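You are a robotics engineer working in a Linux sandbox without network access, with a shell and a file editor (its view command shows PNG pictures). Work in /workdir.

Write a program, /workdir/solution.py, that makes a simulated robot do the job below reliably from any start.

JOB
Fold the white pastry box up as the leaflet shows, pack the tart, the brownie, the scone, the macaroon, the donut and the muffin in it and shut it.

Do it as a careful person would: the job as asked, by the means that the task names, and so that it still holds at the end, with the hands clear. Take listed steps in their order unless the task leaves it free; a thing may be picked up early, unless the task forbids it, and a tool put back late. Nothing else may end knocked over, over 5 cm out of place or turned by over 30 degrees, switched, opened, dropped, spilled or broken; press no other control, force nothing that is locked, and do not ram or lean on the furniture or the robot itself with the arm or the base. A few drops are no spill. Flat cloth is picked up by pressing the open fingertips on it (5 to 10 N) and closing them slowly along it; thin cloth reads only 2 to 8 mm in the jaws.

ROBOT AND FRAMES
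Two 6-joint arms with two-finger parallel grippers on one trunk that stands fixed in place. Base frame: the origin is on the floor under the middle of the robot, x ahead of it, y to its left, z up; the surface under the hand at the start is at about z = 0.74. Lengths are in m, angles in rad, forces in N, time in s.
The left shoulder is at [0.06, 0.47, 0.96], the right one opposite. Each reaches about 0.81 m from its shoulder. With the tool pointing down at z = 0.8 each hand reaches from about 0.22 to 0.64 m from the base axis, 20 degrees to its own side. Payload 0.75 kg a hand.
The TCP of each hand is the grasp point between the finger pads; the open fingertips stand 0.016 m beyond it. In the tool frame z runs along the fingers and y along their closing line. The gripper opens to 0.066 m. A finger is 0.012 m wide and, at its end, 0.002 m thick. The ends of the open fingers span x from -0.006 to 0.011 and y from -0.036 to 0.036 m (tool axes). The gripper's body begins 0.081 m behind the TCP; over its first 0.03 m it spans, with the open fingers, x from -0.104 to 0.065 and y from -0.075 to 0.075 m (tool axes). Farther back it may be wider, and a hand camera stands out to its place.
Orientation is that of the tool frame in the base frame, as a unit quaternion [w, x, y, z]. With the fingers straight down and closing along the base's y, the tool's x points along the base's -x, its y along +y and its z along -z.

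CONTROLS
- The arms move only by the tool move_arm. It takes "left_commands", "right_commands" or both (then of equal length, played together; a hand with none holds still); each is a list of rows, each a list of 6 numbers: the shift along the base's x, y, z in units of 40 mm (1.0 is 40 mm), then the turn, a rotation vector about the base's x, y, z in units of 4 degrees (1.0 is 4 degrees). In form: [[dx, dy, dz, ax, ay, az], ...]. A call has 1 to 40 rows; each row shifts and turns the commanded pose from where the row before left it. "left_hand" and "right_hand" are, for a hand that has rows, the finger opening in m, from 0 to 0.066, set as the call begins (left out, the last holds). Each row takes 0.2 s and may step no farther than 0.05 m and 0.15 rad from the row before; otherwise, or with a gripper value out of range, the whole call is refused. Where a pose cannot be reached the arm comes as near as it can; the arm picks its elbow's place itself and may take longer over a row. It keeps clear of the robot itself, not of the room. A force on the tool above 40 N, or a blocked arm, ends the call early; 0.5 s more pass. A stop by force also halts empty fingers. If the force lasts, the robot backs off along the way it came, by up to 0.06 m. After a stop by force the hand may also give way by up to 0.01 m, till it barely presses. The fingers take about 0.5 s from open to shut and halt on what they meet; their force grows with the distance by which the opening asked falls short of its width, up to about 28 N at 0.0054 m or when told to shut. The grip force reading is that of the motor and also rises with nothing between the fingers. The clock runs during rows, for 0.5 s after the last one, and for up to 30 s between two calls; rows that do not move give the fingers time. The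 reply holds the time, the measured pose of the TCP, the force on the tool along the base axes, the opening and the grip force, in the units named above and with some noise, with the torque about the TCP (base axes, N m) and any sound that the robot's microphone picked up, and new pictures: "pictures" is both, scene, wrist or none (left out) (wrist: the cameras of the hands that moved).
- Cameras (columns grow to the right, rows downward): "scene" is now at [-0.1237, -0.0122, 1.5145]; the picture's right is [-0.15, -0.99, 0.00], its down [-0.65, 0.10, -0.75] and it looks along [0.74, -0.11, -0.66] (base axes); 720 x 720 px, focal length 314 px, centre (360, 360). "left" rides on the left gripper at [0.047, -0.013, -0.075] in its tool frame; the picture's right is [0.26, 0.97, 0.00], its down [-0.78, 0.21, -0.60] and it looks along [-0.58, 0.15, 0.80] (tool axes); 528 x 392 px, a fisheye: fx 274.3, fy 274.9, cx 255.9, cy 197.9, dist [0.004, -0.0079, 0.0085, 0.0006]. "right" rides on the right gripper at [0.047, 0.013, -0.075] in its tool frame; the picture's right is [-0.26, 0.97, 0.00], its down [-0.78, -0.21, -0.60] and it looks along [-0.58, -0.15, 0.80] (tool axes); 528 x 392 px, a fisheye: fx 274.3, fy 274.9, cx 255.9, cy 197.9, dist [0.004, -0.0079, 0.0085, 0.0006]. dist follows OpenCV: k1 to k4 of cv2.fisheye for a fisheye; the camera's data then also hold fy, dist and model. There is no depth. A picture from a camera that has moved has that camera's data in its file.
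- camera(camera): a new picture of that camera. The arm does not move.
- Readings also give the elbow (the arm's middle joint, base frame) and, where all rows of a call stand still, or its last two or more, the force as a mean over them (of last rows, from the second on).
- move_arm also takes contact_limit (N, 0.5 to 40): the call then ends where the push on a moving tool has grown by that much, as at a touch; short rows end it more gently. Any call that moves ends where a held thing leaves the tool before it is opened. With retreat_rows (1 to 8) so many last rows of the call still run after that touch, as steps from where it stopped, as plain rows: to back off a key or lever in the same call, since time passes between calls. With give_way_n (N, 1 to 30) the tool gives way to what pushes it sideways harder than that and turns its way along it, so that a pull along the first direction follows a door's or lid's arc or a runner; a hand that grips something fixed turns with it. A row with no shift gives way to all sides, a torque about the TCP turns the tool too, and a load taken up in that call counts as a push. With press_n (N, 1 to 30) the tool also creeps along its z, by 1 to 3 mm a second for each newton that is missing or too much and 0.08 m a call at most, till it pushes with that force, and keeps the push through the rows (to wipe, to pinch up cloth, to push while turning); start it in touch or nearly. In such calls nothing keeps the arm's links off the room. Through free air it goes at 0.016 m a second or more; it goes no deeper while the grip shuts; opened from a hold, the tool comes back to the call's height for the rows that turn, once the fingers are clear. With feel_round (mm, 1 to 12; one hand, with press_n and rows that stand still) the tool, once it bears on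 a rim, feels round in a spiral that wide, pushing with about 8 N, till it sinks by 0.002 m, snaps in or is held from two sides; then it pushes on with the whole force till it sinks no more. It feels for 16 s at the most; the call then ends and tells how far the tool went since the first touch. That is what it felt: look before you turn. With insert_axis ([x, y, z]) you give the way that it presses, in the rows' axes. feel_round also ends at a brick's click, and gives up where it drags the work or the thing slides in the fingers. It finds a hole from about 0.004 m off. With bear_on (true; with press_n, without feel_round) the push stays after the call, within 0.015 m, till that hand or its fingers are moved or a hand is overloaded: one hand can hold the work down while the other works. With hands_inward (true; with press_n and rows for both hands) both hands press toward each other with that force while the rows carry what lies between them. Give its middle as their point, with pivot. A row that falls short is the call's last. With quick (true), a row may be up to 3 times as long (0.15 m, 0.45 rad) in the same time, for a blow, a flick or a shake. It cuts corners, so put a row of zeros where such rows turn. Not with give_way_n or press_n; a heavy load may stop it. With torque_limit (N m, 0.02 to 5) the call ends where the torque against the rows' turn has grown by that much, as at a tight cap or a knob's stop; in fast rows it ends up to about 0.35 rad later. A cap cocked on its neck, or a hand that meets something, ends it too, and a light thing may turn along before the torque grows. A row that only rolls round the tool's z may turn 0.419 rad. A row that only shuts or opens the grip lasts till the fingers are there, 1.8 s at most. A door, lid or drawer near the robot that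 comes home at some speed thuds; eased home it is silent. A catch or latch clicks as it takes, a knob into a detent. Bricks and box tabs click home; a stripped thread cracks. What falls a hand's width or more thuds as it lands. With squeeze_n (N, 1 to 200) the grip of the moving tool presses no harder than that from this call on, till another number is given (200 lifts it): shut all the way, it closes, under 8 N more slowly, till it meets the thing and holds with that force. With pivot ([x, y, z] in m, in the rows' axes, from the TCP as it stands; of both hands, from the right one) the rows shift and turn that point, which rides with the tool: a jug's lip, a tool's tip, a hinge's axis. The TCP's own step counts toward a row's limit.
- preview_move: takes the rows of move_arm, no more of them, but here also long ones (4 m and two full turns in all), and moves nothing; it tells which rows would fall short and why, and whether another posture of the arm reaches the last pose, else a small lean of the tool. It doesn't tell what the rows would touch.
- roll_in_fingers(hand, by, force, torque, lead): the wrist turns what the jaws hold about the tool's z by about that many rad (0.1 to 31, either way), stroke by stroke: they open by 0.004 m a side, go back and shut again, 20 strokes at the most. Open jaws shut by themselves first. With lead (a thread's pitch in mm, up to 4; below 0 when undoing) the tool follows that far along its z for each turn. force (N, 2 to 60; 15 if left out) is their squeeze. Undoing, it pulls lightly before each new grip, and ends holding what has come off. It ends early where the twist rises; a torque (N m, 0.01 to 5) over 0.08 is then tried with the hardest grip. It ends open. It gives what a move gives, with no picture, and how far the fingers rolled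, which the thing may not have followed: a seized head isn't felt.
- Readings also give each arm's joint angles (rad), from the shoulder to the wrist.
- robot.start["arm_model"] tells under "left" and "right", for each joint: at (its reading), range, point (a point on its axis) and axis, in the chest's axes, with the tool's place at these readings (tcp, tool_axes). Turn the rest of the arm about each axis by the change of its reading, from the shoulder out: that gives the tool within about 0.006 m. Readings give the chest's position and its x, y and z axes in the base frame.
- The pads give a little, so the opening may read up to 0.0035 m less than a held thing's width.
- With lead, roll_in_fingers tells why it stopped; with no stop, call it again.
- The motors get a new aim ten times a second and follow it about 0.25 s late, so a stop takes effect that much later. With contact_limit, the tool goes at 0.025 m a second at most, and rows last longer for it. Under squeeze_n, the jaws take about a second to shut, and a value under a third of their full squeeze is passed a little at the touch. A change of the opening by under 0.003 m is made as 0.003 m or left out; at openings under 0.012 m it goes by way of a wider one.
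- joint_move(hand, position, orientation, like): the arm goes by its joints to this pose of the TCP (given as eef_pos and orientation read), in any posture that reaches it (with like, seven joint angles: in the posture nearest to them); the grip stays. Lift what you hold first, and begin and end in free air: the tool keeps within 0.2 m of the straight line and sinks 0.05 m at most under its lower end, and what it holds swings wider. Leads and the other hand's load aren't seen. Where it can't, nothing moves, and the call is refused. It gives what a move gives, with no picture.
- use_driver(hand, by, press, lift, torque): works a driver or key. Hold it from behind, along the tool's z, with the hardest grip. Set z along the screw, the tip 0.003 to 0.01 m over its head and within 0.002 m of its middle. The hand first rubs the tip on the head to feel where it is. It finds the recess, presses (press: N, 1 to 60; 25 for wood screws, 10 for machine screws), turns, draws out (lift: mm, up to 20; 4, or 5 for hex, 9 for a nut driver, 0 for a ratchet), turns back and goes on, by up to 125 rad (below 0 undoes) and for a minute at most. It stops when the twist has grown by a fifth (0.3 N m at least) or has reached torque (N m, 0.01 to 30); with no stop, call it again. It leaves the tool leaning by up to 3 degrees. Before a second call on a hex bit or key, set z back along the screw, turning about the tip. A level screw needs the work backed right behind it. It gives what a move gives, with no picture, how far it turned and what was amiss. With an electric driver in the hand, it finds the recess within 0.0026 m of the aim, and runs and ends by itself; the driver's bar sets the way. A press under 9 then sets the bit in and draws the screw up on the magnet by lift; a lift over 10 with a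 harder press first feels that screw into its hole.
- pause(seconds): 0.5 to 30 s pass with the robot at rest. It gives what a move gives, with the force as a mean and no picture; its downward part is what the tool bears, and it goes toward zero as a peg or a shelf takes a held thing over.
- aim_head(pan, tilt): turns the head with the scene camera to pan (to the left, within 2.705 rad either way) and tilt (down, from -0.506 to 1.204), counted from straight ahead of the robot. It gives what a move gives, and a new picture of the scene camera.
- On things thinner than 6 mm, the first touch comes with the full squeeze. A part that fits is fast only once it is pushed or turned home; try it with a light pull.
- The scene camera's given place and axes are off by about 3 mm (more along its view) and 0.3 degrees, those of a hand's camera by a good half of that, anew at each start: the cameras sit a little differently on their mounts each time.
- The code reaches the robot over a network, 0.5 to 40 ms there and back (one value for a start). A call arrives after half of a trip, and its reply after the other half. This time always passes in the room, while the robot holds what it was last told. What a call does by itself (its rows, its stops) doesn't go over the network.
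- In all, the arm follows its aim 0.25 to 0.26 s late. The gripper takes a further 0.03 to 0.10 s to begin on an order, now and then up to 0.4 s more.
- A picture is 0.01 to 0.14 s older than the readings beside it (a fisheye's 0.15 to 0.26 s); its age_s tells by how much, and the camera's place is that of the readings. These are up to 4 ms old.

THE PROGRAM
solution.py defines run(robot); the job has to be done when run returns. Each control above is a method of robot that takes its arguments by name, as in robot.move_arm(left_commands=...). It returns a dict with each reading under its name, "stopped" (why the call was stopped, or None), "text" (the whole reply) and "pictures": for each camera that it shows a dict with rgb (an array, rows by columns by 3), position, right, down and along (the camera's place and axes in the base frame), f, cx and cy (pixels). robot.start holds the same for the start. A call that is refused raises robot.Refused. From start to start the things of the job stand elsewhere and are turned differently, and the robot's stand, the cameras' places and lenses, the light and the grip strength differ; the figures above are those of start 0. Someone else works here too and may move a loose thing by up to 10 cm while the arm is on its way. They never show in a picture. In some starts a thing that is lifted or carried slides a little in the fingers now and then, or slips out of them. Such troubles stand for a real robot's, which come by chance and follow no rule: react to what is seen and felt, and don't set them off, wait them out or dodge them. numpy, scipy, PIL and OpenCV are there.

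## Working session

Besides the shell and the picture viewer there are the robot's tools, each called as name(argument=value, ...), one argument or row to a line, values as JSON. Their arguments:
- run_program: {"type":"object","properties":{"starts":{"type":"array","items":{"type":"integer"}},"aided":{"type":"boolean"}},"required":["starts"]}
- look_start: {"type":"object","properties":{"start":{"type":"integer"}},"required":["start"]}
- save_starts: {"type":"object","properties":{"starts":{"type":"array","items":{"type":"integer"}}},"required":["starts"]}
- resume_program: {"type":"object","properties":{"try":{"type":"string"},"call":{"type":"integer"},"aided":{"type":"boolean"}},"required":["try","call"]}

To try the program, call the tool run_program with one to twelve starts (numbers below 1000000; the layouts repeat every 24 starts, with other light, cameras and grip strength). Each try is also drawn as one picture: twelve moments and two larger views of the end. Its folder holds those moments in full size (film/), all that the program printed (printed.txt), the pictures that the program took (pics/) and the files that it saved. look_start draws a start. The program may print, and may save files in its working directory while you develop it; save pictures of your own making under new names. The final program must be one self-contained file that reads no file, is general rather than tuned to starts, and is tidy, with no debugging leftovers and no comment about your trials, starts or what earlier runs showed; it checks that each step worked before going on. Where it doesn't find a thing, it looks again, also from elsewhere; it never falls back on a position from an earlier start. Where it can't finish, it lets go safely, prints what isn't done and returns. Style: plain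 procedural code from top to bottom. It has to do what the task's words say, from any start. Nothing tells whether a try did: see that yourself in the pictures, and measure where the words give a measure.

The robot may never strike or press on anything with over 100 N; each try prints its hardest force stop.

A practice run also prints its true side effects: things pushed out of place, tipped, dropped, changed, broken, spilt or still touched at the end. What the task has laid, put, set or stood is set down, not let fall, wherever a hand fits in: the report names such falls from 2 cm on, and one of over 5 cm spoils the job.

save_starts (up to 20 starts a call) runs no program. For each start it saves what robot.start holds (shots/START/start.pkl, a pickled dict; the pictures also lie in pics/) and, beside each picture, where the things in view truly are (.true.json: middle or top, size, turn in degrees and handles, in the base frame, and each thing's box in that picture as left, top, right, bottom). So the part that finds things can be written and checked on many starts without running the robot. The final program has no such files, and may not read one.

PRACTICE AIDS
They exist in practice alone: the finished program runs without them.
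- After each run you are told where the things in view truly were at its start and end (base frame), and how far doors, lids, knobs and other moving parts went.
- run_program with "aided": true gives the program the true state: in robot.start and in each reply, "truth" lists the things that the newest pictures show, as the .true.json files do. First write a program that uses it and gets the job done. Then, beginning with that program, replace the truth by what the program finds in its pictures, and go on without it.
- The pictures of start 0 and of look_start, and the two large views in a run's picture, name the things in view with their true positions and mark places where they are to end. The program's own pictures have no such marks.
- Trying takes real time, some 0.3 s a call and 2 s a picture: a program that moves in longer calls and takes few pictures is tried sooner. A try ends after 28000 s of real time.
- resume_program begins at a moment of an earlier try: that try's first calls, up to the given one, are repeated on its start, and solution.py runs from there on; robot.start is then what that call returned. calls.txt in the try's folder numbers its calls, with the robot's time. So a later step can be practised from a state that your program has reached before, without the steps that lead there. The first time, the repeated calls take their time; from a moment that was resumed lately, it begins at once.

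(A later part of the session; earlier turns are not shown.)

```bash
cd /workdir && cat dev/p9_pack.py
```

```text
# ---------------------------------------------------------------- finding the pastries

PASTRY_COUNT = 6
SLOTS = [(x, y) for y in (0.068, 0.006, -0.056) for x in (-0.042, 0.042)]


def view_pose(hand, place, swing, lean, height):
    """The hand's camera looks at a place on the table from this height."""
    heading = outward_heading(hand, place) + np.radians(swing)
    way = about_z(heading)[:, 0]
    camera = np.r_[place[:2], TABLE] + height * (UP - way * np.tan(np.radians(26 + lean)))
    return tip_pose(camera, tool_axes(heading, way, lean), state['mount'][hand][0])


def view_need(hand, place, swing, lean, height):
    return need(hand, product((swing, 0.6 * swing, 0.2 * swing), range(lean, lean + 41, 10)),
                lambda *option: [view_pose(hand, place, *option, height)],
                lambda turned, leaning: abs(turned - swing) / 40 + (leaning - lean) / 40, OPEN, standing_card())


def view_from(hands, place, swing, lean, height):
    """A picture of a place by the hand that gets there best, or None."""
    needs = [view_need(hand, place, swing, lean, height) for hand in hands]
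    wanted = min(needs, key=lambda entry: weigh(entry, state['x'][BOX])[1])
    hand, option = wanted['hand'], choose(wanted)
    if option is None:
        return None
    rest(other(hand))
    travel(hand, view_pose(hand, place, *option, height), 0.09, grip={hand: OPEN}, look=True)
    return hand_view(hand)


def is_near(place, places, distance):
    return any(np.linalg.norm(np.subtract(place[:2], there[:2])) < distance for there in places)


def see_pastries(view, middles, span=0.032):
    """The pastries that a hand's picture shows round these places, the clearest first."""
    place_camera(view, state['x'])
    matches, found = [], []
    for middle in middles:
        places, score, turned = match_pastries(view, middle, (span, span), 0.001, 0.02)
        best = np.unravel_index(score.argmax(), score.shape)
        matches.append({'at': places[best].copy(), 'turn': turned[best], 'score': score[best]})
    for match in sorted(matches, key=lambda entry: -entry['score']):
        if match['score'] > 0.6 and not is_near(match['at'], places_of(found), 0.038):
            found.append(match)
    return found


def is_in_box(place):
    return np.abs(in_box(place)[:2]).max() < SIDE_X


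def inspect(place, offsets):
    """Have a hand look round a place; pastries that were not known yet join the loose ones."""
    view = view_from(HANDS, place, 0, 0, 0.17 + max(offsets) / 2)
    for pastry in [] if view is None else see_pastries(view, [place + [x, y, 0] for x, y in product(offsets, offsets)]):
        known = places_of(state['loose']) + [box_point(*slot) for slot in state['packed']]
        if not is_near(pastry['at'], known, 0.04) and within_table(pastry['at']) > 0 and gap_to_leaflet(pastry['at']) > 0.02:
            state['loose'].append(pastry)


def missing_pastries():
    return PASTRY_COUNT - len(state['packed']) - len(state['loose'])


def find_pastries():
    """Look from above for the pastries that are not packed; a hand looks closer at doubtful places."""
    for hand in HANDS:
        rest(hand)
    known, state['loose'] = state['loose'], []
    spotted = spot_pastries(look_over(), missing_pastries() + 3)
    spotted = [entry for entry in spotted if not is_near(entry['at'], [box_point(*slot) for slot in state['packed']], 0.06)]
    for entry in spotted:
        if missing_pastries() and entry['score'] > (0.45 if is_near(entry['at'], places_of(known), 0.015) else 0.68):
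            state['loose'].append(entry)
    for place in places_of(known + spotted):
        if missing_pastries() > 0 and not is_near(place, places_of(state['loose']), 0.04) and not is_near(place, state['empty'], 0.02):
            inspect(place, (0.0,))
            if not is_near(place, places_of(state['loose']), 0.04):
                state['empty'].append(place)


def search_table():
    """Go over the table with the hands' cameras till a pastry turns up."""
    for x, y in product((0.3, 0.46, 0.62), (-0.05, -0.21, -0.37, 0.11, 0.27)):
        place = np.array([x, y, TABLE])
        if not state['loose'] and within_table(place) > -0.05 and not is_in_box(place):
            inspect(place, (-0.055, 0.0, 0.055))


def count_packed():
    """Look into the box. A pastry that lies where the wings or the flap come down counts as loose."""
    view = view_from(HANDS, box_point(0, 0), 0, -15, 0.22)
    if view is not None:
        found = see_pastries(view, [box_point(x, y) for x, y in product((-0.055, 0.0, 0.055), repeat=2)])
        state['loose'], state['packed'] = [pastry for pastry in state['loose'] if not is_in_box(pastry['at'])], []
        for pastry in found:
            note_place(pastry)


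def note_place(pastry):
    x, y, _ = in_box(pastry['at'])
    if abs(x) < 0.062 and -0.067 < y < 0.085:
        state['packed'].append((x, y))
    else:
        state['loose'].append(pastry)


# ---------------------------------------------------------------- carrying the pastries
# A grip is a place, a heading and a lean of the hand. The lean is kept while carrying, so the pastry stays level.

GRIP = np.array([0.003, 0.0, 0.0])
GRIP_HEIGHT, CARD_TOP, SOFT_SQUEEZE = 0.02, 0.0027, 3
LEANS = (0, 10, 20, 30, 40, 50)


def pastry_pose(place, heading, lean, height=GRIP_HEIGHT):
    return tip_pose([place[0], place[1], TABLE + height], tool_axes(heading, about_z(heading)[:, 0], lean), GRIP)


def hover_pose(*grip):
    tcp, tool = pastry_pose(*grip)
    return tcp - 0.075 * tool[:, 2], tool


def grip_need(hand, grips, dislike, opening=OPEN):
    return need(hand, grips, lambda *grip: [pastry_pose(*grip), pastry_pose(*grip, 0.09)], dislike, opening,
                joined(standing_card(), packed_pastries()))


def swing_of(hand, place, heading):
    return wrap(heading - outward_heading(hand, place))


def pick_need(hand, pastry, lean):
    headings = outward_heading(hand, pastry['at']) + np.radians(np.arange(-90, 91, 15))
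    if np.isfinite(pastry['turn']):
        headings = pastry['turn'] + np.arange(4) * np.pi / 2
    return grip_need(hand, [(pastry['at'], heading, lean) for heading in headings],
                     lambda place, heading, _: 0.3 * swing_of(hand, place, heading) ** 2 + (lean / 70) ** 2)


def slot_need(hand, slot, leans):
    headings = [side + swing for side in (90, -90) for swing in (0, 12, -12, 24, -24)]
    return grip_need(hand, [(box_point(*slot), box_heading(heading), lean) for heading in headings for lean in leans],
                     lambda _, heading, lean: 3 * np.cos(heading - box_heading(0)) ** 2 + ((lean - leans[0]) / 50) ** 2, 0.058)


def spot_need(hand, spots, lean):
    """Ways to set a pastry down on the table; the spots map to how little each is liked."""
    return grip_need(hand, [(spot, outward_heading(hand, spot) + swing, lean) for spot in spots for swing in (0, 0.6, -0.6)],
                     lambda spot, heading, _: spots[spot] + 0.3 * swing_of(hand, spot, heading) ** 2)


def plan_carry(pastry, target_need):
    """The cost, the hand and the two grips of the best way to take a pastry to where `target_need(hand, lean)` wants it."""
    plans, loose = [(np.inf, None, None, None)], state['loose']
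    state['loose'] = [entry for entry in loose if entry is not pastry]
    for hand, lean in product(HANDS, LEANS):
        cost, start = best_option(pick_need(hand, pastry, lean), [state['x'][BOX]])
        if cost < TOO_HARD:
            more, end = best_option(target_need(hand, lean), [state['x'][BOX]])
            plans.append((cost + more if more < TOO_HARD else np.inf, hand, start, end))
    state['loose'] = loose
    return min(plans, key=lambda plan: plan[0])


def carry_poses(hand, start, end, height):
    """A straight way for a pastry that is held `height` over its foot: low, but over the others and over the walls."""
    card, poses, lifts = standing_card(), [], []
    first, last = np.array(start[0][:2]), np.array(end[0][:2])
    for share in np.linspace(0, 1, int(np.linalg.norm(last - first) / 0.02) + 2):
        place = first + share * (last - first)
        swing = (1 - share) * swing_of(hand, *start[:2]) + share * swing_of(hand, *end[:2])
        poses.append(pastry_pose(place, outward_heading(hand, place) + swing, start[2], height))
        below = card[0][np.linalg.norm(card[0][:, :2] - place, axis=1) < 0.038, 2] - TABLE
        options = max(0.042, below.max(initial=0) + 0.014) + np.arange(0, 0.1, 0.012)
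        gaps = gap_between(arm_balls(hand, *stacked([(poses[-1][0] + lift * UP, poses[-1][1]) for lift in options]), OPEN), card)
        lifts.append(options[np.minimum(gaps, 0.006).argmax()])
    return [(tcp + max(lifts[max(k - 1, 0):k + 2]) * UP, tool) for k, (tcp, tool) in enumerate(poses)]


def base_height(place):
    return CARD_TOP if lies_on_card(np.r_[place[:2], TABLE + PASTRY_MIDDLE]) else 0.0


def set_down(hand, grip, height):
    """Lower the held pastry onto its place, let go and look at it."""
    tcp, tool = pastry_pose(*grip, height + base_height(grip[0]) + 0.0005)
    move({hand: [(tcp + 0.012 * UP, tool)]}, step=0.012)
    move({hand: [(tcp, tool)]}, step=0.004, wait=1, touching=(hand,))
    check_jaws(hand, 'the pastry', 0.03, 0.062)
    state['arm'][hand]['holds'] = None
    set_jaws(hand, min(jaws(hand)[0] + 0.01, OPEN))
    move({hand: [(tcp + 0.035 * UP, tool)]}, step=0.008)
    move({hand: [hover_pose(*grip)]}, grip={hand: OPEN}, wait=1, look=True)
    return see_pastries(hand_view(hand), [grip[0]])


def carry_pastry(pastry, target_need):
    """Look at a pastry, take it gently and set it down where it is wanted. Returns it as it is seen there."""
    for number in range(3):
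        cost, hand, start, end = plan_carry(pastry, target_need)
        if not np.isfinite(cost):
            raise Mishap('no hand can carry the pastry')
        if number and distance_to(hand, hover_pose(*start)) < 0.03:
            break
        rest(other(hand))
        travel(hand, hover_pose(*start), grip={hand: OPEN}, squeeze_n=200, wait=1, look=True)
        seen = see_pastries(hand_view(hand), [pastry['at']])
        if not seen:
            state['loose'] = [entry for entry in state['loose'] if entry is not pastry]
            raise Mishap('the pastry is not where it was')
        pastry.update(seen[0])
    else:
        raise Mishap('the pastry does not keep still in the pictures')
    tcp, tool = pastry_pose(*start, GRIP_HEIGHT + base_height(start[0]))
    move({hand: [(tcp - 0.045 * tool[:, 2], tool)]}, step=0.012)
    move({hand: [(tcp, tool)]}, step=0.007, wait=1)
    set_jaws(hand, 0.0, SOFT_SQUEEZE, 8)
    check_jaws(hand, 'the pastry', 0.03, 0.062)
    height = tip_now(hand, GRIP)[2] - TABLE - base_height(start[0])
    state['loose'] = [entry for entry in state['loose'] if entry is not pastry]
    state['arm'][hand]['holds'] = 'pastry'
    try:
        move({hand: carry_poses(hand, start, end, height)}, step=0.02, degrees=6)
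        check_jaws(hand, 'the pastry', 0.03, 0.062)
        seen = set_down(hand, end, height)
    except Mishap:
        if state['arm'][hand]['holds'] and jaws(hand)[0] > 0.03 and jaws(hand)[1] > 1:
            here = (tip_now(hand, GRIP), end[1], end[2])
            move({hand: carry_poses(hand, here, start, height)}, step=0.012)
            set_down(hand, start, height)
        raise
    if not seen:
        raise Mishap('the pastry is not where it was set down')
    return seen[0]


def free_spots():
    """Places on the table that are clear of the box and of the leaflet."""
    spots = np.array([(x, y, TABLE) for x in np.arange(0.26, 0.65, 0.022) for y in np.arange(-0.42, 0.22, 0.022)])
    spots = spots[(within_table(spots) > 0.04) & (gap_to_leaflet(spots) > 0.06)]
    return spots[~swept_places(np.tile(state['x'][BOX], (1, 3, 1)), spots, 0.012)[0]]


def set_aside(pastries, spots, hindering, home):
    """Take one of these pastries to a spot near `home` where it does not hinder, or at least a good way toward
    `home`, from where the other hand can go on. Returns whether that was possible."""
    away = np.linalg.norm(spots[:, :2] - home, axis=1)
    for hinders, pastry in product((False, True), sorted(pastries, key=lambda entry: np.linalg.norm(entry['at'][:2] - home))):
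        others = np.array([entry['at'] for entry in state['loose'] if entry is not pastry] + [(9.0, 9.0, 0.0)])
        room = np.linalg.norm(spots[:, None, :2] - others[:, :2], axis=-1).min(1)
        useful = away < np.linalg.norm(pastry['at'][:2] - home) - 0.08 if hinders else ~hindering
        dislike = 3 * away + np.clip((0.085 - room) / 0.03, 0, None)
        liked = {tuple(spots[k, :2]): dislike[k] for k in np.flatnonzero(useful & (room > 0.064))}
        if liked and np.isfinite(plan_carry(pastry, lambda hand, lean: spot_need(hand, liked, lean))[0]):
            placed = carry_pastry(pastry, lambda hand, lean: spot_need(hand, liked, lean))
            state['loose'].append(placed)
            return True
    return False


def free_slot():
    """The first slot that is still free, or else the roomiest place in the box."""
    places = np.array(SLOTS + list(product(np.linspace(-0.05, 0.05, 11), np.linspace(-0.058, 0.072, 14))))
    taken = np.array(state['packed'] + [in_box(entry['at'])[:2] for entry in state['loose']] + [(9.0, 9.0)])
    return tuple(places[np.minimum(np.linalg.norm(places[:, None] - taken, axis=-1).min(1), 0.054).argmax()])


def pack_one():
    """Pack the next pastry. One that no hand can take straight to the box is first brought nearer."""
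    if not state['loose']:
        count_packed()
        find_pastries()
        search_table()
    if len(state['packed']) >= PASTRY_COUNT:
        return
    if not state['loose']:
        raise Mishap('a pastry cannot be found')
    slot, order = free_slot(), sorted(state['loose'], key=lambda entry: np.linalg.norm(in_box(entry['at'])))
    for pastry in order:
        if np.isfinite(plan_carry(pastry, lambda hand, lean: slot_need(hand, slot, [lean]))[0]):
            try:
                return note_place(carry_pastry(pastry, lambda hand, lean: slot_need(hand, slot, [lean])))
            except Mishap:
                let_go()
                count_packed()
                find_pastries()
                raise
    spots = free_spots()
    if not set_aside(order, spots, np.ones(len(spots), bool), (0.34, -0.04)):
        raise Mishap('no hand can take a pastry to the box')


def pack_needs():
    return [slot_need('right', slot, LEANS[:4]) for slot in SLOTS[:2] + SLOTS[-2:]] + shut_needs()


# ---------------------------------------------------------------- the job

CHECK_VIEWS = {'left': ((0.08, -10, -10, 0.26), (-0.05, -45, 15, 0.2), (0.0, 35, -10, 0.2), (0.12, 20, 5, 0.2)),
               'right': ((-0.08, 20, 15, 0.24), (-0.1, -20, 25, 0.19), (-0.12, 45, 25, 0.18))}


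def survey():
    """Find the blank and the table's edges; then each hand looks at the blank to learn where it truly is."""
    for hand in HANDS:
        fix_aim(hand)
    move({hand: [rest_pose(hand)] for hand in HANDS}, step=0.04)
    for pan, tilt in ((0.1, 0.55), (0.3, 0.7), (-0.1, 0.7)):
        view = make_view(take_reply(dict(state['reply'], **state['robot'].aim_head(pan=pan, tilt=tilt))), 'scene')
        reset(BOX, find_blank(view)[0], [0.02, 0.02, 0.05])
        count, share = fit_view(view, (4, 3, 2, 2))
        if count > 80 and share > 0.55:
            break
    else:
        raise Mishap('the blank is not in sight')
    accept(view)
    find_room(view)
    for hand in HANDS:
        learnt = 0
        for y, swing, lean, height in CHECK_VIEWS[hand]:
            view = view_from([hand], box_point(0, y), swing, lean, height)
            if view is not None:
                look_over(0.0005)
                if fit_view(view, (12, 8, 5, 3, 2), None if learnt else rough_aim(view))[1] > 0.45:
                    accept(view)
                    learnt += 1
        if learnt < 2:
            raise Mishap(f'the {hand} hand cannot make out the blank')


def let_go():
    """Both hands leave what they hold or bear on, and rise clear of it."""
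    for hand in HANDS:
        arm = state['arm'][hand]
        for _ in range(3):
            try:
                holds, arm['holds'] = arm['holds'], None
                if holds == 'box':
                    tip_box(0)
                if arm['opening'] < 0.02:
                    set_jaws(hand, min(jaws(hand)[0] + 0.024, OPEN))
                if is_pressing(hand):
                    lift_off(hand)
                points = card_points()
                if gap_between(standing_arm(hand), (points, np.zeros(len(points)))) < 0.025:
                    draw_back(hand, 0.05, touching=(hand,))
                if not np.allclose(raised(arm['goal'], 0.06)[0], arm['goal'][0]):
                    move({hand: [raised(arm['goal'], 0.07)]})
                break
            except Mishap as mishap:
                print(f'while letting go: {mishap}')


def attempt(what, step, *arguments):
    for number in range(4):
        try:
            if number:
                let_go()
                look_over()
            return step(*arguments)
        except (Mishap, state['robot'].Refused) as mishap:
            print(f'{what}: {mishap}')
    raise GiveUp(what)


def do_job():
    attempt('finding the box', survey)
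    first = attempt('choosing a side wall', easier_side)
    second = SIDES[1 - SIDES.index(first)]
    attempt('making room for a side wall', lambda: make_room(side_needs(first)))
    attempt('folding up a side wall', fold_side, first)
    attempt('making room for the other side wall', lambda: make_room(side_needs(second, ear_needs())))
    attempt('folding up the other side wall', fold_side, second)
    for name in EARS:
        attempt('folding in the ears', fold_ear, name)
    for name in EARS[::-3]:
        attempt('pressing in the back ears', squeeze_ear, name)
    attempt('making room for the front wall', lambda: make_room(front_needs()))
    attempt('raising the front wall', raise_front)
    attempt('rolling the front wall', roll_front)
    attempt('making room for the lid', lambda: make_room(lid_needs(), True))
    for name in WINGS + ('flap',):
        attempt('folding up the wings and the flap', fold_rim, name)
    for name in WINGS:
        attempt('pressing in the wings', flatten_wing, name)
    attempt('raising the back wall', raise_back)
    attempt('making room for packing', lambda: make_room(pack_needs(), True))
    for _ in range(3 * PASTRY_COUNT):
        if len(state['packed']) < PASTRY_COUNT:
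            attempt('packing the pastries', pack_one)
    if len(state['packed']) < PASTRY_COUNT:
        raise GiveUp('packing the pastries')
    attempt('shutting the lid', shut_lid)


def run(robot):
    start_estimate()
    start_arms(robot)
    state.update({'mount': {hand: find_mount(make_view(robot.start, hand)) for hand in HANDS},
                  'springy': {}, 'edges': [], 'leaflet': None, 'loose': [], 'packed': [], 'empty': []})
    try:
        do_job()
        print('The box is folded, packed and shut.')
    except GiveUp as step:
        print(f'Not done: {step}, and all that follows it.')
    let_go()
    for hand in HANDS:
        try:
            rest(hand)
        except (Mishap, robot.Refused) as mishap:
            print(f'The {hand} hand stays where it is: {mishap}')
```

```bash
cd /workdir && cat dev/p8_lid.py dev/p4_move.py
```

```text
# ---------------------------------------------------------------- the lid's wings and flap
# The right hand holds the box by its front wall and tips it up, so that the left one can get round the lid.

WINGS = ('wing-', 'wing+')
PITCH, DROOP = 25, -7
FLATTEN = ((0.051, 5, 0.06), (0.053, 11, 0.054), (0.055, 17, 0.049), (0.057, 22, 0.044), (0.058, 25, 0.038), (0.058, 23, 0.031),
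           (0.058, 19, 0.025), (0.057, 15, 0.021))


def grasp_pose(frame, point, way, flip):
    """The jaws hold a panel by its faces; `point` is the TCP and `way` the fingers' direction on the flat blank."""
    rotation, shift = frame
    along, across = rotation @ unit([*way, 0]), flip * rotation[:, 2]
    return rotation @ np.array(point) + shift, np.column_stack([np.cross(across, along), across, along])


def tipped(pose, pitch, swing):
    """Where a pose goes when the box is tipped up about its front crease and swung about the middle of that."""
    return turned_pose(pose, box_point(0, -END_Y), turn(UP, swing) @ turn(box_way(1, 0), pitch))


def front_grasp(offset, flip, lean, height=0.036):
    way = np.sin(np.radians(lean)), np.cos(np.radians(lean))
    return grasp_pose(frames_with({'floor': 0, 'front': 90})['front'], (offset, -END_Y - height, 0.0023), way, flip)


def grasp_need():
    return need('right', product((0.0, -0.03, -0.06, 0.03), (1, -1), range(-40, 41, 10)),
                lambda *option: [tipped(front_grasp(*option), *stance) for stance in ((0, 0), (PITCH, 0), (40, -10))],
                lambda offset, flip, lean: (offset / 0.15) ** 2 + (lean / 60) ** 2, 0.01)


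def tip_box(pitch, swing=0):
    """The right hand tips the box up about its front crease, and swings it while it is up."""
    (pose, box), (pitch_now, swing_now), poses = state['grasp'], state['stance'], []
    if (pitch, swing) == state['stance']:
        return
    high, state['x'][BOX], state['stance'] = max(pitch, pitch_now), box, (pitch, swing)
    for start, end in (((pitch_now, swing_now), (high, swing_now)), ((high, swing_now), (high, swing)), ((high, swing), (pitch, swing))):
        poses += [tipped(pose, *stance) for stance in np.linspace(start, end, int(np.abs(np.subtract(end, start)).max() / 3) + 2)[1:]]
    state['x'][BOX] = np.r_[tipped((box_point(0, 0), np.eye(3)), 0, swing)[0][:2], box[2] + np.radians(swing)]
    set_creases({'floor': pitch, 'back': DROOP if pitch else 0}, 0.05 if pitch else 0.002)
    move({'right': poses}, touching=('right',), wait=1)


def take_box(need_of, *arguments):
    """Hold the box by its front wall; returns the best option for what the left hand wants to do then."""
    if state['arm']['right']['holds']:
        tip_box(state['stance'][0])
    if not state['arm']['right']['holds'] or choose(need_of(*arguments)) is None:
        let_go()
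        option = settle(grasp_need(), need_of(*arguments), lifts_lid=True)
        rest('left')
        approach('right', front_grasp(*option, 0.085), 0.03)
        grasp_card('right', front_grasp(*option), 'the front wall', 0.003, 0.009)
        state['arm']['right']['holds'], state['stance'] = 'box', (0, 0)
        state['grasp'] = (front_grasp(*option), state['x'][BOX].copy())
    check_jaws('right', 'the front wall', 0.003, 0.009)
    wanted = need_of(*arguments)
    return wanted['options'][weigh(wanted, state['x'][BOX])[0]]


def rim_grasp(name, flip, angle, back=0.0, creases=()):
    """The jaws hold a wing by its far end, or the flap by its middle, with the fingers pointing along the lid."""
    side = PANELS[name][2][0]
    point = (side * (LID_X + 0.031), back + (0.342 if side else 0.402), 0.0)
    return grasp_pose(frames_with({**dict(creases), name: angle})[name], point, (0, -1), flip)


def rim_need(name):
    creases = {'floor': 0, 'back': DROOP}

    def poses_of(pitch, swing, flip):
        steps = ((0, 0.05), (0, 0), (45, 0), (90, 0), (130, 0), (72, 0.07))
        return [tipped(rim_grasp(name, flip, *step, creases), pitch, swing) for step in steps]

    wanted = need('left', product((PITCH, 32, 40), (0, -10, -20, -30, 10), (1, -1)), poses_of,
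                  lambda pitch, swing, flip: ((pitch - PITCH) / 30) ** 2 + (swing / 35) ** 2, 0.01)
    lid = card_points('lid', creases)[::3]
    wanted['lid'] = in_box([[tipped((point, np.eye(3)), *option[:2])[0] for point in lid] for option in wanted['options']])
    return wanted


def fold_rim(name):
    """Take a wing or the flap by its faces and turn it up, well past the square."""
    (*stance, flip), most = take_box(rim_need, name), 135 if name == 'flap' else 125
    if tuple(stance) != state['stance']:
        rest('left')
    tip_box(*stance)
    look_over()
    start = np.clip(crease_angle(name), 0, 75)
    approach('left', rim_grasp(name, flip, start, 0.05), 0.05, height=0.2)
    grasp_card('left', rim_grasp(name, flip, start), 'the rim of the lid')
    move({'left': [rim_grasp(name, flip, angle) for angle in np.arange(most, start, -6)[::-1]]}, degrees=8.2, touching=('left',), wait=1)
    held = jaws('left')[0] > 0.0004
    move({'left': [rim_grasp(name, flip, angle) for angle in np.linspace(most, 72, 10)[1:]]}, degrees=8.2, touching=('left',))
    set_jaws('left', 0.025)
    move({'left': [rim_grasp(name, flip, 72, 0.07)]}, look=not held)
    set_creases({name: spring_back(most) + 2})
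    folded = held or judge('left', [{name: angle} for angle in (65, 40, 20, 0)]) == 0
    if stance[1]:
        rest('left')
    if not folded:
        raise Mishap('the rim of the lid slipped out of the jaws')


def flatten_need(name):
    return need('left', product((0.0, 0.02, -0.02), (1, -1), (0, 10, -10, 20, -20)),
                lambda *option: [inner_pose(crease_spot(name, *option), depth, 0.0, tilt, opening) for depth, tilt, opening in FLATTEN[::2]],
                lambda offset, finger, lean: (offset / 0.1) ** 2 + (lean / 30) ** 2, 0.04)


def flatten_wing(name):
    """Pin the lid with one fingertip and hold a wing flat on it with the other, so that it stays in past the square."""
    option = take_box(flatten_need, name)
    tip_box(0)
    approach('left', inner_pose(crease_spot(name, *option), 0.028, 0.06, 3, OPEN), OPEN)
    spot = crease_spot(name, *option)
    move({'left': [inner_pose(spot, 0.028, 0.015, 3, OPEN), inner_pose(spot, 0.05, 0.008, 3, OPEN)]}, step=0.01)
    pin('left', spot, 0.05, 0.0, 3, OPEN, 20, wait=1)
    for depth, tilt, opening in FLATTEN:
        pin('left', spot, depth, 0.0, tilt, opening, 20, grip={'left': opening}, wait=1)
    pin('left', spot, depth, 0.0, tilt, opening, 20, wait=35)
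    flat = tip_heights('left', spot)[1] < 0.011
    for depth, tilt, opening in FLATTEN[-3::-3]:
        pin('left', spot, depth - 0.006, 0.0, tilt, opening, 6, grip={'left': opening}, wait=1)
    move({'left': [inner_pose(spot, 0.044, 0.07, 0, OPEN)]}, grip={'left': OPEN}, look=True)
    if judge('left', [{name: angle} for angle in (97, 65)]) != 0 or not flat:
        raise Mishap('the wing does not stay in')


# ---------------------------------------------------------------- raising and shutting the lid
# The lid's ways are lists of angles of the back wall and of the lid.

RAISE_WAY = [(back, 0) for back in range(25, 91, 5)] + [(90, lid) for lid in range(5, 31, 5)]
SHUT_WAY = RAISE_WAY[:14] + [(90, lid) for lid in range(8, 74, 5)]
TUCK_PATH = ((0.027, 0.13, -25, 0.046), (0.027, 0.108, -25, 0.046), (0.051, 0.099, -25, 0.046), (0.051, 0.079, -25, 0.046),
             (0.051, 0.079, -12, 0.056), (0.051, 0.078, 0, OPEN), (0.051, 0.052, 0, OPEN))


def push_pose(heading, y, back, lid):
    """The shut fingertips bear on the outside of the lid, at this y of the flat blank."""
    rotation, shift = frames_with({'floor': 0, 'back': back, 'lid': lid})['lid']
    tool = tool_axes(box_heading(heading), about_z(box_heading(heading))[:, 0], np.interp(back + lid, (45, 110, 180), (65, 50, 25)))
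    return tip_pose(rotation @ [0, y, -0.002] + shift, tool)


def push_need(y, way):
    return need('left', product(range(-105, -29, 15), [y]), lambda *option: [push_pose(*option, *step) for step in way[::3]],
                lambda heading, _: ((heading + 90) / 70) ** 2, 0.0)


def behind_lid(option, distance):
    tcp, tool = push_pose(*option, *RAISE_WAY[0])
    return tcp + box_way(0, distance), tool


def raise_back():
    """The right hand tips the box till the left one gets under the lid, which then stands the back wall up."""
    option, flat = take_box(push_need, 0.31, RAISE_WAY), crease_angle('back') < 25
    tip_box(0)
    travel('left', behind_lid(option, 0.11), 0.09, grip={'left': 0.0})
    tip_box(PITCH + 1 if flat else 0)
    move({'left': [behind_lid(option, 0.0)]})
    tip_box(0)
    move({'left': [push_pose(*option, *step) for step in RAISE_WAY]}, touching=('left',), wait=45)
    move({'left': [push_pose(*option, *step) for step in RAISE_WAY[::-1]] + [behind_lid(option, 0.11)]}, touching=('left',), step=0.012, look=True)
    if judge('left', [{'back': back, 'lid': lid} for back, lid in ((32, 10), (0, 0))]) != 0:
        raise Mishap('the back wall does not rise')


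def backstop_pose(end, heading, lean, gap):
    """The open fingertips stand outside the front wall (end -1) or the back wall (end 1)."""
    heading = box_heading(heading - 90 * end)
    return tip_pose(box_point(0, end * (END_Y + 0.004 + gap), 0.034 + 0.005 * end), tool_axes(heading, about_z(heading)[:, 0], lean))


def backstop_need(end):
    return need('left' if end > 0 else 'right', product((0, 10, -10), (50, 45, 55) if end < 0 else (40, 30, 50)),
                lambda *option: [backstop_pose(end, *option, gap) for gap in (0.0, 0.03)],
                lambda heading, lean: (heading / 20) ** 2 + ((lean - 45 + 5 * end) / 40) ** 2, 0.04)


def tuck_poses(spot):
    return [inner_pose(spot, *step) for step in TUCK_PATH]


def shut_needs():
    return [push_need(0.27, SHUT_WAY), backstop_need(-1), front_need(tuck_poses, 0.046), backstop_need(1)]


def shut_lid():
    """The left hand lowers the lid; the right one takes it over, bends the flap in and presses it home.
    Each time the other hand keeps the box from sliding. The flap's spring then holds the lid shut."""
    needs = shut_needs()
    settle(*needs, lifts_lid=True)
    push, front, tuck, back = (choose(wanted) for wanted in needs)
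    approach('right', raised(backstop_pose(-1, *front, 0.03), 0.07), 0.04)
    move({'right': [backstop_pose(-1, *front, gap) for gap in (0.02, 0.0)]}, step=0.01)
    travel('left', behind_lid(push, 0.11), 0.09, grip={'left': 0.0})
    move({'left': [push_pose(*push, *step) for step in SHUT_WAY]}, touching=('left',), step=0.012, wait=20)
    set_creases({'back': 90, 'lid': SHUT_WAY[-1][1]}, 0.03)
    state['arm']['left']['holds'] = 'lid'
    move({'right': [backstop_pose(-1, *front, 0.05)]})
    approach('right', inner_pose(crease_spot('front', *tuck), -0.02, 0.15, -25, 0.046), 0.046, height=0.1)
    spot = crease_spot('front', *tuck)
    poses = tuck_poses(spot)
    move({'right': poses[:2]}, step=0.01, touching=('right',))
    lift_off('left', 0.04)
    state['arm']['left']['holds'] = None
    move({'left': [raised(backstop_pose(1, *back, 0.025), 0.11), backstop_pose(1, *back, 0.025)]}, grip={'left': 0.04})
    move({'left': [backstop_pose(1, *back, 0.0)]}, step=0.006, touching=('left',))
    for pose, step in zip(poses[2:-1], TUCK_PATH[2:]):
        move({'right': [pose]}, grip={'right': step[3]}, step=0.004, degrees=3, touching=('right',), wait=1)
    move({'right': poses[-1:]}, push={'right': pressing(6, inner_tip(spot, OPEN))}, step=0.003, wait=60)
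    move({'right': [inner_pose(spot, 0.051, 0.075, 0, OPEN)]}, step=0.002, touching=('right',))
    move({'left': [backstop_pose(1, *back, 0.04), raised(backstop_pose(1, *back, 0.04), 0.1)]}, step=0.012)
    move({'right': [inner_pose(spot, -0.03, 0.15, -25, OPEN)]}, wait=15, look=True)
    judge('right', [{'back': back, 'lid': lid, 'flap': flap} for back, lid, flap in ((88, 90, 90), (87, 80, 90), (80, 65, 72), (48, 42, 70))])
    if crease_angle('back') + crease_angle('lid') < 174:
        raise Mishap('the lid springs open')


def lid_needs():
    needs = [rim_need(name) for name in WINGS + ('flap',)] + [flatten_need(name) for name in WINGS]
    return needs + [grasp_need(), push_need(0.31, RAISE_WAY)]


# ---------------------------------------------------------------- moving the arms
# The joints sag and stick. Each command is therefore led by the sag, and by the friction band
# in the direction of travel; both are trimmed from what free moves really did.

SAG = np.array([0.0, 0.0038, 0.0017, 0.0, 0.02, 0.0])
BAND_FIXED = np.array([0.0025, 0.004, 0.007, 0.0025, 0.0025, 0.0025])
BAND_PER_LOAD = np.array([0.0, 0.002, 0.0, 0.0, 0.0, 0.0])
STIFFNESS = np.array([150.0, 265.0, 230.0, 50.0, 130.0, 20.0])
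TIP = np.array([0.004, 0.0, 0.016])
OPEN = 0.066


def start_arms(robot):
    state['robot'], state['reply'], state['arm'], state['clicks'] = robot, robot.start, {}, 0
    for hand in HANDS:
        state['arm'][hand] = {'q': read_joints(robot.start, hand), 'opening': OPEN, 'holds': None, 'trim': np.zeros((6, 2)),
                              'doubt': np.tile(np.diag([0.004 ** 2, 0.002 ** 2]), (6, 1, 1))}
        state['arm'][hand]['doubt'][1, 1, 1] = 0.004 ** 2
        forget_aim(hand)


def forget_aim(hand):
    """After a stop the robot holds each arm where it is; the command is then known only roughly."""
    arm = state['arm'][hand]
    arm['aim'] = forward(hand, arm['q'] - 0.85 * SAG * gravity_torque(hand, arm['q']))
    arm['goal'], arm['push'], arm['exact'] = pose_now(hand), np.zeros(6), False
    arm['trim'][:, 0] = 0
    arm['doubt'][:, 0, 0] += 0.006 ** 2


def fix_aim(hand):
    """Give a hand in free air its present command anew, so that this is known exactly."""
    arm = state['arm'][hand]
    x, y, z, w = Rotation.from_matrix(arm['aim'][1]).as_quat()
    take_reply(state['robot'].joint_move(hand=hand, position=arm['aim'][0].tolist(), orientation=[w, x, y, z],
                                         like=list(state['reply'][hand + '_joint angles'])))
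    arm['goal'], arm['exact'] = pose_now(hand), True
    arm['trim'][:, 0] = 0
    arm['doubt'][:, 0, :] = arm['doubt'][:, :, 0] = 0
    arm['doubt'][:, 0, 0] = 0.004 ** 2


def pose_now(hand):
    return true_pose(hand, state['arm'][hand]['q'])


def tip_now(hand, point=TIP):
    tcp, tool = pose_now(hand)
    return tcp + tool @ point


def tool_axes(heading, toward=None, lean=0.0):
    """Fingers down with the camera facing `heading` (rad), then tipped by `lean` degrees toward a direction."""
    tool = about_z(heading) @ np.diag([-1.0, 1.0, -1.0])
    return tool if not lean else turn(np.cross(toward, UP), lean) @ tool


def tip_pose(place, tool, point=TIP):
    """The pose that puts a point of the tool at a place."""
    return np.asarray(place) - tool @ point, tool


def fill_in(start, poses, step, degrees):
    rows = []
    for tcp, tool in poses:
        swing = rotvec(tool @ start[1].T)
        tip0, tip1 = start[0] + start[1] @ TIP, tcp + tool @ TIP
        n = max(1, int(np.ceil(max(np.linalg.norm(tip1 - tip0) / step, np.degrees(np.linalg.norm(swing)) / degrees) - 1e-6)))
        for k in range(1, n + 1):
            rows.append(tip_pose(tip0 + (tip1 - tip0) * k / n, from_rotvec(swing * k / n) @ start[1]))
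        start = (tcp, tool)
    return rows


def pressing(force, point=TIP, way=-UP):
    """A push of so many newtons along a direction, given at a point of the tool."""
    return np.r_[force * np.asarray(way, float), point]


def push_torque(hand, q, push):
    lever = forward(hand, q)[1] @ push[3:]
    return jacobian(hand, q).T @ np.r_[push[:3], np.cross(lever, push[:3])]


def sag_and_band(hand, q, torque=0.0):
    load, trim = gravity_torque(hand, q), state['arm'][hand]['trim']
    band = BAND_FIXED + BAND_PER_LOAD * np.abs(load - torque) + trim[:, 1]
    return trim[:, 0] - SAG * load + torque / STIFFNESS, np.maximum(band, 0.001)


def plan_rows(hand, poses, push):
    """Rows that make the arm pass through the poses while its push changes to `push`;
    and for each row its joints, travel sides and aim."""
    arm = state['arm'][hand]
    q, aim = arm['q'], arm['aim']
    lead, band = sag_and_band(hand, q, push_torque(hand, q, arm['push']))
    side = np.clip((inverse(hand, *aim, q) - q - lead) / band, -1, 1)
    plan = []
    for k, (tcp, tool) in enumerate(poses):
        wanted = joints_for(hand, tcp, tool, q)
        side = np.clip(side + (wanted - q) / (0.004 if push[:3].any() else 0.0015), -1, 1)
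        q = wanted
        share = min(1.0, (k + 1) / min(3, len(poses)))
        lead, band = sag_and_band(hand, q, share * push_torque(hand, q, push) + (1 - share) * push_torque(hand, q, arm['push']))
        target = forward(hand, q + lead + side * band)
        shift, swing = target[0] - aim[0], rotvec(target[1] @ aim[1].T)
        scale = min(1.0, 0.048 / max(np.linalg.norm(shift), 1e-9), 0.145 / max(np.linalg.norm(swing), 1e-9))
        row = np.round(np.r_[shift / 0.04, np.degrees(swing) / 4] * scale, 3)
        aim = (aim[0] + row[:3] * 0.04, from_rotvec(np.radians(row[3:] * 4)) @ aim[1])
        plan.append((row.tolist(), q, side, aim))
    return plan


def learn_friction(hand, wanted, side):
    arm = state['arm'][hand]
    for j in np.flatnonzero(np.abs(side) > 0.9):
        h = np.array([1.0, side[j]])
        gain = arm['doubt'][j] @ h / (h @ arm['doubt'][j] @ h + 0.004 ** 2)
        arm['trim'][j] += gain * np.clip(wanted[j] - arm['q'][j], -0.03, 0.03)
        arm['doubt'][j] -= np.outer(gain, h @ arm['doubt'][j])


def take_reply(reply):
    state['reply'] = reply
    state['clicks'] += reply['text'].count('click')
    for hand in HANDS:
        if hand + '_eef_pos' in reply:
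            state['arm'][hand]['q'] = read_joints(reply, hand)
    return reply


def move(paths, grip=None, push=None, step=0.022, degrees=5.0, touching=(), wait=0, look=False, **options):
    """Take the hands in `paths` through their poses. `push` holds what hands press with, `touching`
    names others that may bear on something."""
    push = {hand: (push or {}).get(hand, np.zeros(6)) for hand in paths}
    poses = {hand: fill_in(state['arm'][hand]['goal'], path, step, degrees) for hand, path in paths.items()}
    count = max(len(p) for p in poses.values()) + wait + (1 if look else 0)
    poses = {hand: p + p[-1:] * (count - len(p)) for hand, p in poses.items()}
    plans = {hand: plan_rows(hand, p, push[hand]) for hand, p in poses.items()}
    for hand, opening in (grip or {}).items():
        options[hand + '_hand'] = state['arm'][hand]['opening'] = opening
    for first in range(0, count, 40):
        last = min(first + 40, count)
        rows = {hand + '_commands': [entry[0] for entry in plan[first:last]] for hand, plan in plans.items()}
        reply = take_reply(state['robot'].move_arm(pictures='wrist' if look and last == count else 'none', **rows, **options))
        for hand, plan in plans.items():
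            arm = state['arm'][hand]
            arm['aim'], arm['goal'], arm['push'] = plan[last - 1][3], poses[hand][last - 1], push[hand]
            arm['doubt'][:, 0, 0] += 0.0007 ** 2 + 0.003 ** 2 * min(1.0, np.abs(plan[last - 1][1] - plan[first][1])[:3].sum())
        state['moved'] = reply
        if reply['stopped']:
            take_stop(paths)
            rest = {hand: p[min(range(first, last), key=lambda k: distance_to(hand, p[k])):] for hand, p in poses.items()}
            return move(rest, None, push, step, degrees, touching, 0, look, **options)
        if 'out of reach' in reply['text']:
            touching = HANDS
            for hand in paths:
                state['arm'][hand]['exact'] = False
                if distance_to(hand, state['arm'][hand]['goal']) > 0.025:
                    forget_aim(hand)
                    raise Mishap('a pose was out of reach')
    for hand, plan in plans.items():
        if hand not in touching and not push[hand][:3].any():
            learn_friction(hand, *plan[-1][1:3])


def distance_to(hand, pose):
    tcp, tool = pose_now(hand)
    return np.linalg.norm(tcp - pose[0]) + 0.05 * np.linalg.norm(tool - pose[1])


def take_stop(moved):
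    """Card that leaves the jaws stops the robot and does no harm: a hand that held the box down presses again.
    Any other stop is a mishap."""
    before = {hand: dict(state['arm'][hand]) for hand in HANDS}
    for hand in HANDS:
        forget_aim(hand)
    if 'left the tool' not in state['reply']['stopped'] or any(before[hand]['holds'] == 'pastry' for hand in HANDS):
        raise Mishap(state['reply']['stopped'])
    for hand in HANDS:
        if hand not in moved and before[hand]['push'][:3].any():
            move({hand: [before[hand]['goal']]}, push={hand: before[hand]['push']}, step=0.004, wait=2)


def shift_aim(hand, shifts, **options):
    """Plain rows: the command shifts by these vectors, with nothing added for sag or friction."""
    rows = [np.round(np.r_[np.asarray(shift) / 0.04, 0, 0, 0], 3).tolist() for shift in shifts]
    arm = state['arm'][hand]
    reply = take_reply(state['robot'].move_arm(**{hand + '_commands': rows}, **options))
    arm['aim'], arm['goal'] = (arm['aim'][0] + np.sum(rows, 0)[:3] * 0.04, arm['aim'][1]), pose_now(hand)
    arm['opening'] = options.get(hand + '_hand', arm['opening'])
    if reply['stopped']:
        take_stop([hand])


def set_jaws(hand, opening, squeeze=200, rows=3):
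    shift_aim(hand, np.zeros((rows, 3)), squeeze_n=squeeze, **{hand + '_hand': opening})


def jaws(hand):
    return state['reply'][hand + '_grip_width'], state['reply'][hand + '_finger_force']


def is_pressing(hand):
    return bool(state['arm'][hand]['push'][:3].any())


def snapshot(camera):
    reply = dict(state['reply'], **state['robot'].camera(camera=camera))
    return make_view(take_reply(reply), camera)


def hand_view(hand):
    """The picture that came with the last move."""
    return make_view(state['moved'], hand)


def box_point(x, y, z=0.0):
    """A place given in the box frame, z from the table."""
    box = state['x'][BOX]
    return about_z(box[2]) @ [x, y, z] + [box[0], box[1], TABLE]


def box_way(x, y, z=0.0):
    return about_z(state['x'][BOX[2]]) @ np.array([x, y, z], float)


def in_box(place):
    box = state['x'][BOX]
    return (np.asarray(place) - [box[0], box[1], TABLE]) @ about_z(box[2])


def box_heading(degrees):
    return state['x'][BOX[2]] + np.radians(degrees)
```

```bash
cd /workdir && cat t_plan.py; cat dev/dbg.py; cat mke.sh mk.sh; cat sm.py
```

```text
exec(open('/workdir/ld.py').read())
import time
TP=pickle.load(open('true_pose.pkl','rb'))
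def find_pastries(): pass
def let_go(): pass
def rest(h): pass
def drag_box(h,o,c):
    state['x'][BOX]+=c; t=state['x'][BOX]; out.append('%s[%s](%.0f,%.0f,%.0f)'%(h[0].upper(),o[0] if isinstance(o[0],str) else 'drag',t[0]*1000,t[1]*1000,np.degrees(t[2])))
carry_box=drag_box
def carry_pastry(p,tn):
    c,h,s,e=plan_carry(p,tn); state['loose']=[q for q in state['loose'] if q is not p]
    out.append('%s%s%d(%.0f,%.0f)'%(p['name'][:2],h[0].upper(),s[2],e[0][0]*100,e[0][1]*100) if not is_in_box(np.r_[e[0][:2],0]) else '%s%s%d'%(p['name'][:2],h[0].upper(),s[2]))
    return dict(p,at=np.r_[e[0][:2],0.755],turn=p['turn']+e[1]-s[1])
def count_packed(): pass
def stage(name,needs,lifts):
    t=time.time(); out.append('|'+name)
    try: make_room(needs(),lifts)
    except Mishap as m: out.append('MISHAP '+str(m))
    tr=[weigh(n,state['x'][BOX])[2] for n in needs()]
    out.append('%s%.2f#%d %.0fs'%('!!' if max(tr)>1 else '',max(tr),np.argmax(tr),time.time()-t))
    if PLOT: ims.append(plot(size=300))
def setup(s):
    r=pickle.load(open(f'shots/{s}/start.pkl','rb'))
    class R: start=r
    start_estimate(); start_arms(R); state.update({'edges': [], 'leaflet': None, 'loose': [], 'packed': [], 'empty': [],'springy':{}})
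    state['x'][BOX]=TP[s%24]; find_room(make_view(r,'scene'))
    T=json.load(open(glob.glob(f'shots/{s}/pics/*scene*.true.json')[0]))['things']
    state['loose']=[{'at':np.r_[t['centre'][:2],0.755],'name':t['name'],'turn':np.radians(t['yaw']) if t['name']=='brownie' else np.nan} for t in T if t['name'] in PASTRY_NAMES]
PLOT='-p' in sys.argv; ims=[]
for s in [int(a) for a in sys.argv[1:] if a!='-p'] if __name__=='__main__' else []:
    setup(s)
    out=['%d: (%.0f,%.0f,%.0f)'%(s,TP[s%24][0]*1000,TP[s%24][1]*1000,np.degrees(TP[s%24][2]))]
    if PLOT: ims.append(plot(size=300))
    first=easier_side(); second=SIDES[1-SIDES.index(first)]
    stage(first,lambda:side_needs(first),False)
    set_creases(dict(zip(family(first),(92,-41,-41))))
    stage('walls',lambda:side_needs(second,ear_needs()),False)
    set_creases(dict.fromkeys(SIDES+EARS,90))
    stage('front',front_needs,False)
    set_creases({'front':90,'top':88,'inner':92})
    stage('lid',lid_needs,True)
    set_creases({'wing-':97,'wing+':97,'flap':72,'back':35,'lid':10})
    stage('pack',pack_needs,True); t=time.time()
    for k in range(14):
        if state['loose']:
            try: pack_one()
            except Mishap as m: out.append('MISHAP '+str(m)); break
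    print(' '.join(out),flush=True)
if PLOT: sheet(ims,6)


import pickle, time, base64, traceback
np.set_printoptions(linewidth=200, precision=1, suppress=True)
LOG = []
TRUE_NAMES={'left side':'side-','right side':'side+','left front ear':'front ear-','right front ear':'front ear+','left back ear':'back ear-','right back ear':'back ear+','front wall':'front','wall top':'top','inner wall':'inner','back wall':'back','lid':'lid','left lid wing':'wing-','right lid wing':'wing+','lid flap':'flap'}
SHORT={'side-':'s-','side+':'s+','front ear-':'fe-','front ear+':'fe+','back ear-':'be-','back ear+':'be+','front':'F','top':'T','inner':'I','back':'B','lid':'L','wing-':'w-','wing+':'w+','flap':'fl','floor':'P'}
MIDS={'floor':(0,0),'front':(0,-0.1305),'top':(0,-0.159),'inner':(0,-0.187),'back':(0,0.1305),'lid':(0,0.2575),'flap':(0,0.3805)}
for _s,_t in ((1,'+'),(-1,'-')): MIDS.update({'side'+_t:(_s*0.127,0),'front ear'+_t:(_s*0.127,-0.1315),'back ear'+_t:(_s*0.127,0.131),'wing'+_t:(_s*0.119,0.2575)})
PASTRY_NAMES=('tart','brownie','scone','macaroon','donut','muffin')
def true_angles(r):
    out={}
    for t in r.get('truth',[]):
        n=TRUE_NAMES.get(t['name'].replace('white pastry box','').strip())
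        if n and 'now' in t: out[n]=t['now']
    return out
def parts(r):
    return ' '.join('%s%.0f'%(SHORT[n]+'=',a) for n,a in true_angles(r).items() if abs(a)>1.5)
def truth_pose(r):
    seen={}; A=state['x'][CREASES].copy(); b=None
    for t in r.get('truth',[]):
        k=t['name'].replace('white pastry box','').strip(); n='floor' if k=='' else TRUE_NAMES.get(k)
        if n: seen[n]=t['centre']
        if n=='floor': b=np.r_[t['centre'][:2],np.radians(t['yaw'])]
        if n and n!='floor': A[HINGES.index(n)]=np.radians(t['now'])
    if b is None: return None,A
    def res(p):
        fr=panel_frames(p,A)
        return np.r_[np.concatenate([(fr[n][0]@[*MIDS[n],0]+fr[n][1]-c)[:2] for n,c in seen.items()]),(p[2]-b[2])*0.1]
    return least_squares(res,b,loss='soft_l1',f_scale=0.001).x,A
def status():
    r=state['reply']; b,A=truth_pose(r); x=state['x'][BOX]
    s='box(%.0f,%.0f,%.1f)'%(x[0]*1000,x[1]*1000,np.degrees(x[2]))
    if b is not None: s+=' err(%.1f,%.1f,%.1f)'%((x[0]-b[0])*1000,(x[1]-b[1])*1000,np.degrees(x[2]-b[2]))
    off=['%s:%.0f/%.0f'%(SHORT[n],crease_angle(n),a) for n,a in true_angles(r).items() if abs(crease_angle(n)-a)>6]
    return s+(' OFF '+' '.join(off) if off else '')
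def true_pastries(r):
    return {t['name']:t for t in r.get('truth',[]) if t['name'] in PASTRY_NAMES}
class Spy:
    def __init__(s,robot): s.r=robot; s.start=robot.start; s.Refused=robot.Refused
    def __getattr__(s,name):
        f=getattr(s.r,name)
        def g(**k):
            state['calls']+=1
            r=f(**k)
            if r.get('pictures'):
                LOG.append((state['calls'],state.get('tag',''),dict(r,pictures={c:{a:b for a,b in p.items() if a!='rgb'} for c,p in r['pictures'].items()}),state['x'].copy(),state['cov'].copy()))
            extra=[l for l in r['text'].split('\n') if l and not l.startswith(('left_','right_','chest','head','time','left joints','right joints','stops so far','taken'))]
            if extra: print('  !!',state['calls'],[e[:130] for e in extra])
            return r
        return g
def say(tag,hand,point=TIP):
    a=state['arm'][hand]; p,R=pose_now(hand); g=a['goal']; r=state['reply']
    print(state['calls'],tag,hand[0],'tip',in_box(p+R@point)*1000,'err',(p+R@point-g[0]-g[1]@point)@about_z(state['x'][BOX[2]])*1000,np.degrees(rotvec(R@g[1].T)),'F',np.array(r[hand+'_ft_force']).round(),'w%.1f/%.0f'%(r[hand+'_grip_width']*1000,r[hand+'_finger_force']),parts(r) if r.get('pictures') else '')
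def peek(tag=''):
    snapshot('scene'); print(state['calls'],'peek',tag,parts(state['reply']),status())
def save_state(key=None):
    s={k:v for k,v in state.items() if k not in('robot','reply','moved')}; s['key']=key
    pickle.dump(s,open('state_%d.pkl'%state['calls'],'wb'))
def traced(name,show):
    f=globals()[name]
    def g(*a,**k):
        r=f(*a,**k); text=show(r,*a,**k)
        if text: print('   ',state['calls'],name,text)
        return r
    globals()[name]=g
def share_of(view):
    return '%d/%d'%(view['met'].sum(),view['wanted'].sum())
traced('look_over',lambda v,*a:share_of(v)+' '+status())
traced('look_close',lambda r,h:h+' '+status()+' s%.1f/%.1f'%(crease_angle('side+'),crease_angle('side-')))
traced('judge',lambda r,h,c:'%d %s %s %s'%(r,[int(s) for s in state['scores']],status(),parts(state['reply'])))
traced('hold',lambda r,h,*a:'%s %s'%(h,(np.array(state['touch'])-TABLE)*1000))
traced('settle',lambda r,*a,**k:str(np.array(r,float)))
traced('move_box',lambda r,t:'%s'%(t*[1000,1000,57.3]))
traced('carry_box',lambda r,h,o,c:'%s %s %s %s'%(h,o,c*[1000,1000,57.3],status()))
traced('easier_side',lambda r:r)
traced('pinch_up',lambda r,*a:'felt %.0f true %s'%(r,parts(state['reply'])))
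def nearest_true(p):
    T=state.get('true pastries',{}); T.update(true_pastries(state['reply'])); state['true pastries']=T
    if not T: return '(%.0f,%.0f)%.2f'%(p['at'][0]*1000,p['at'][1]*1000,p['score'])
    n=min(T,key=lambda n:np.linalg.norm(np.array(T[n]['centre'][:2])-p['at'][:2])); e=(p['at'][:2]-T[n]['centre'][:2])*1000
    return '%s(%.0f,%.0f)e(%.0f,%.0f)%.2f%s'%(n[:3],p['at'][0]*1000,p['at'][1]*1000,e[0],e[1],p['score'],'' if np.isnan(p['turn']) else 'sq')
traced('find_pastries',lambda r:' '.join(nearest_true(p) for p in state['loose']))
traced('see_pastries',lambda r,*a,**k:' '.join(nearest_true(p) for p in r) or 'none')
traced('check_jaws',lambda r,h,*a:'%s %.1f/%.0f'%(h,jaws(h)[0]*1000,jaws(h)[1]))
_attempt=attempt
STOP_AT=None
class Done(Exception): pass
def attempt(what,step,*arguments):
    key=(what,arguments)
    if state.get('key'):
        if state['key']!=key: return state.get('first')
        state['key']=None
    if STOP_AT and what.startswith(STOP_AT): save_state(key); print('STOP',state['calls'],what); raise Done()
    state['tag']=what; save_state(key); t=time.process_time()
    print('== %d t=%.0f %s %s'%(state['calls'],state['reply']['time_s'],what,arguments))
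    r=_attempt(what,step,*arguments)
    if r: state['first']=r
    peek('cpu %.0f'%(time.process_time()-t))
    return r
_run=run
_start_arms=start_arms
def start_arms(robot):
    _start_arms(robot); state['calls']=0
def guarded(f):
    try: f()
    except Done: pass
    except Exception: print('CRASH',' | '.join(l.strip() for l in traceback.format_exc().split('\n')[-9:] if l.strip(' ~^')))
    pickle.dump((LOG,state['mount']),open('log.pkl','wb'))
    print('END',state['calls'],state['reply']['time_s']); print(' '*3500)
def load_state(robot):
    state.update(pickle.loads(base64.b64decode(BLOB))); state['robot']=Spy(robot); state['reply']=robot.start
def resumed(robot):
    load_state(robot)
    try: do_job(); print('The box is folded, packed and shut.')
    except GiveUp as step: print('Not done',step)
    let_go()
    for hand in HANDS: rest(hand)
def run(robot):
    guarded(lambda: resumed(robot) if robot.start['time_s']>0.01 else _run(Spy(robot)))
#!/bin/bash
./mk.sh $(cd dev; ls p[0-9]_*.py) dbg.py state.py "$@"
#!/bin/bash
cd /workdir/dev; cat "$@" > /workdir/solution.py
import sys,re,glob
for a in sys.argv[1:]:
  for d in sorted(glob.glob('/workdir/runs/%s*'%a)):
    L=open(d+'/printed.txt').read().split('\n'); out=[]; c=0; lifts=[]; last=''
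    for l in L:
        m=re.match(r'\s*(?:==|!!)?\s*(\d+) ',l)
        if m: c=int(m.group(1))
        l=l.strip()
        if not l: continue
        if ' pinch_up ' in l: lifts.append('p')
        elif 'look_close' in l and lifts and lifts[-1]=='p':
            v=[float(x) for x in re.search(r's(-?[\d.]+)/(-?[\d.]+)$',l).groups()]; lifts[-1]='%.0f'%max([x for x in v if x<60] or [0])
        elif l.startswith('=='):
            if lifts: out.append('lift:'+','.join(lifts)); lifts=[]
        elif ' peek ' in l: last=l
        elif l.startswith('!!'):
            if 'click' not in l: out.append(l[3:110])
        elif not m: out.append('@%d %s'%(c,l[:400 if 'CRASH' in l else 110]))
    print(d.split('/')[-1],'|',' | '.join(out),'|',last[:170])
```

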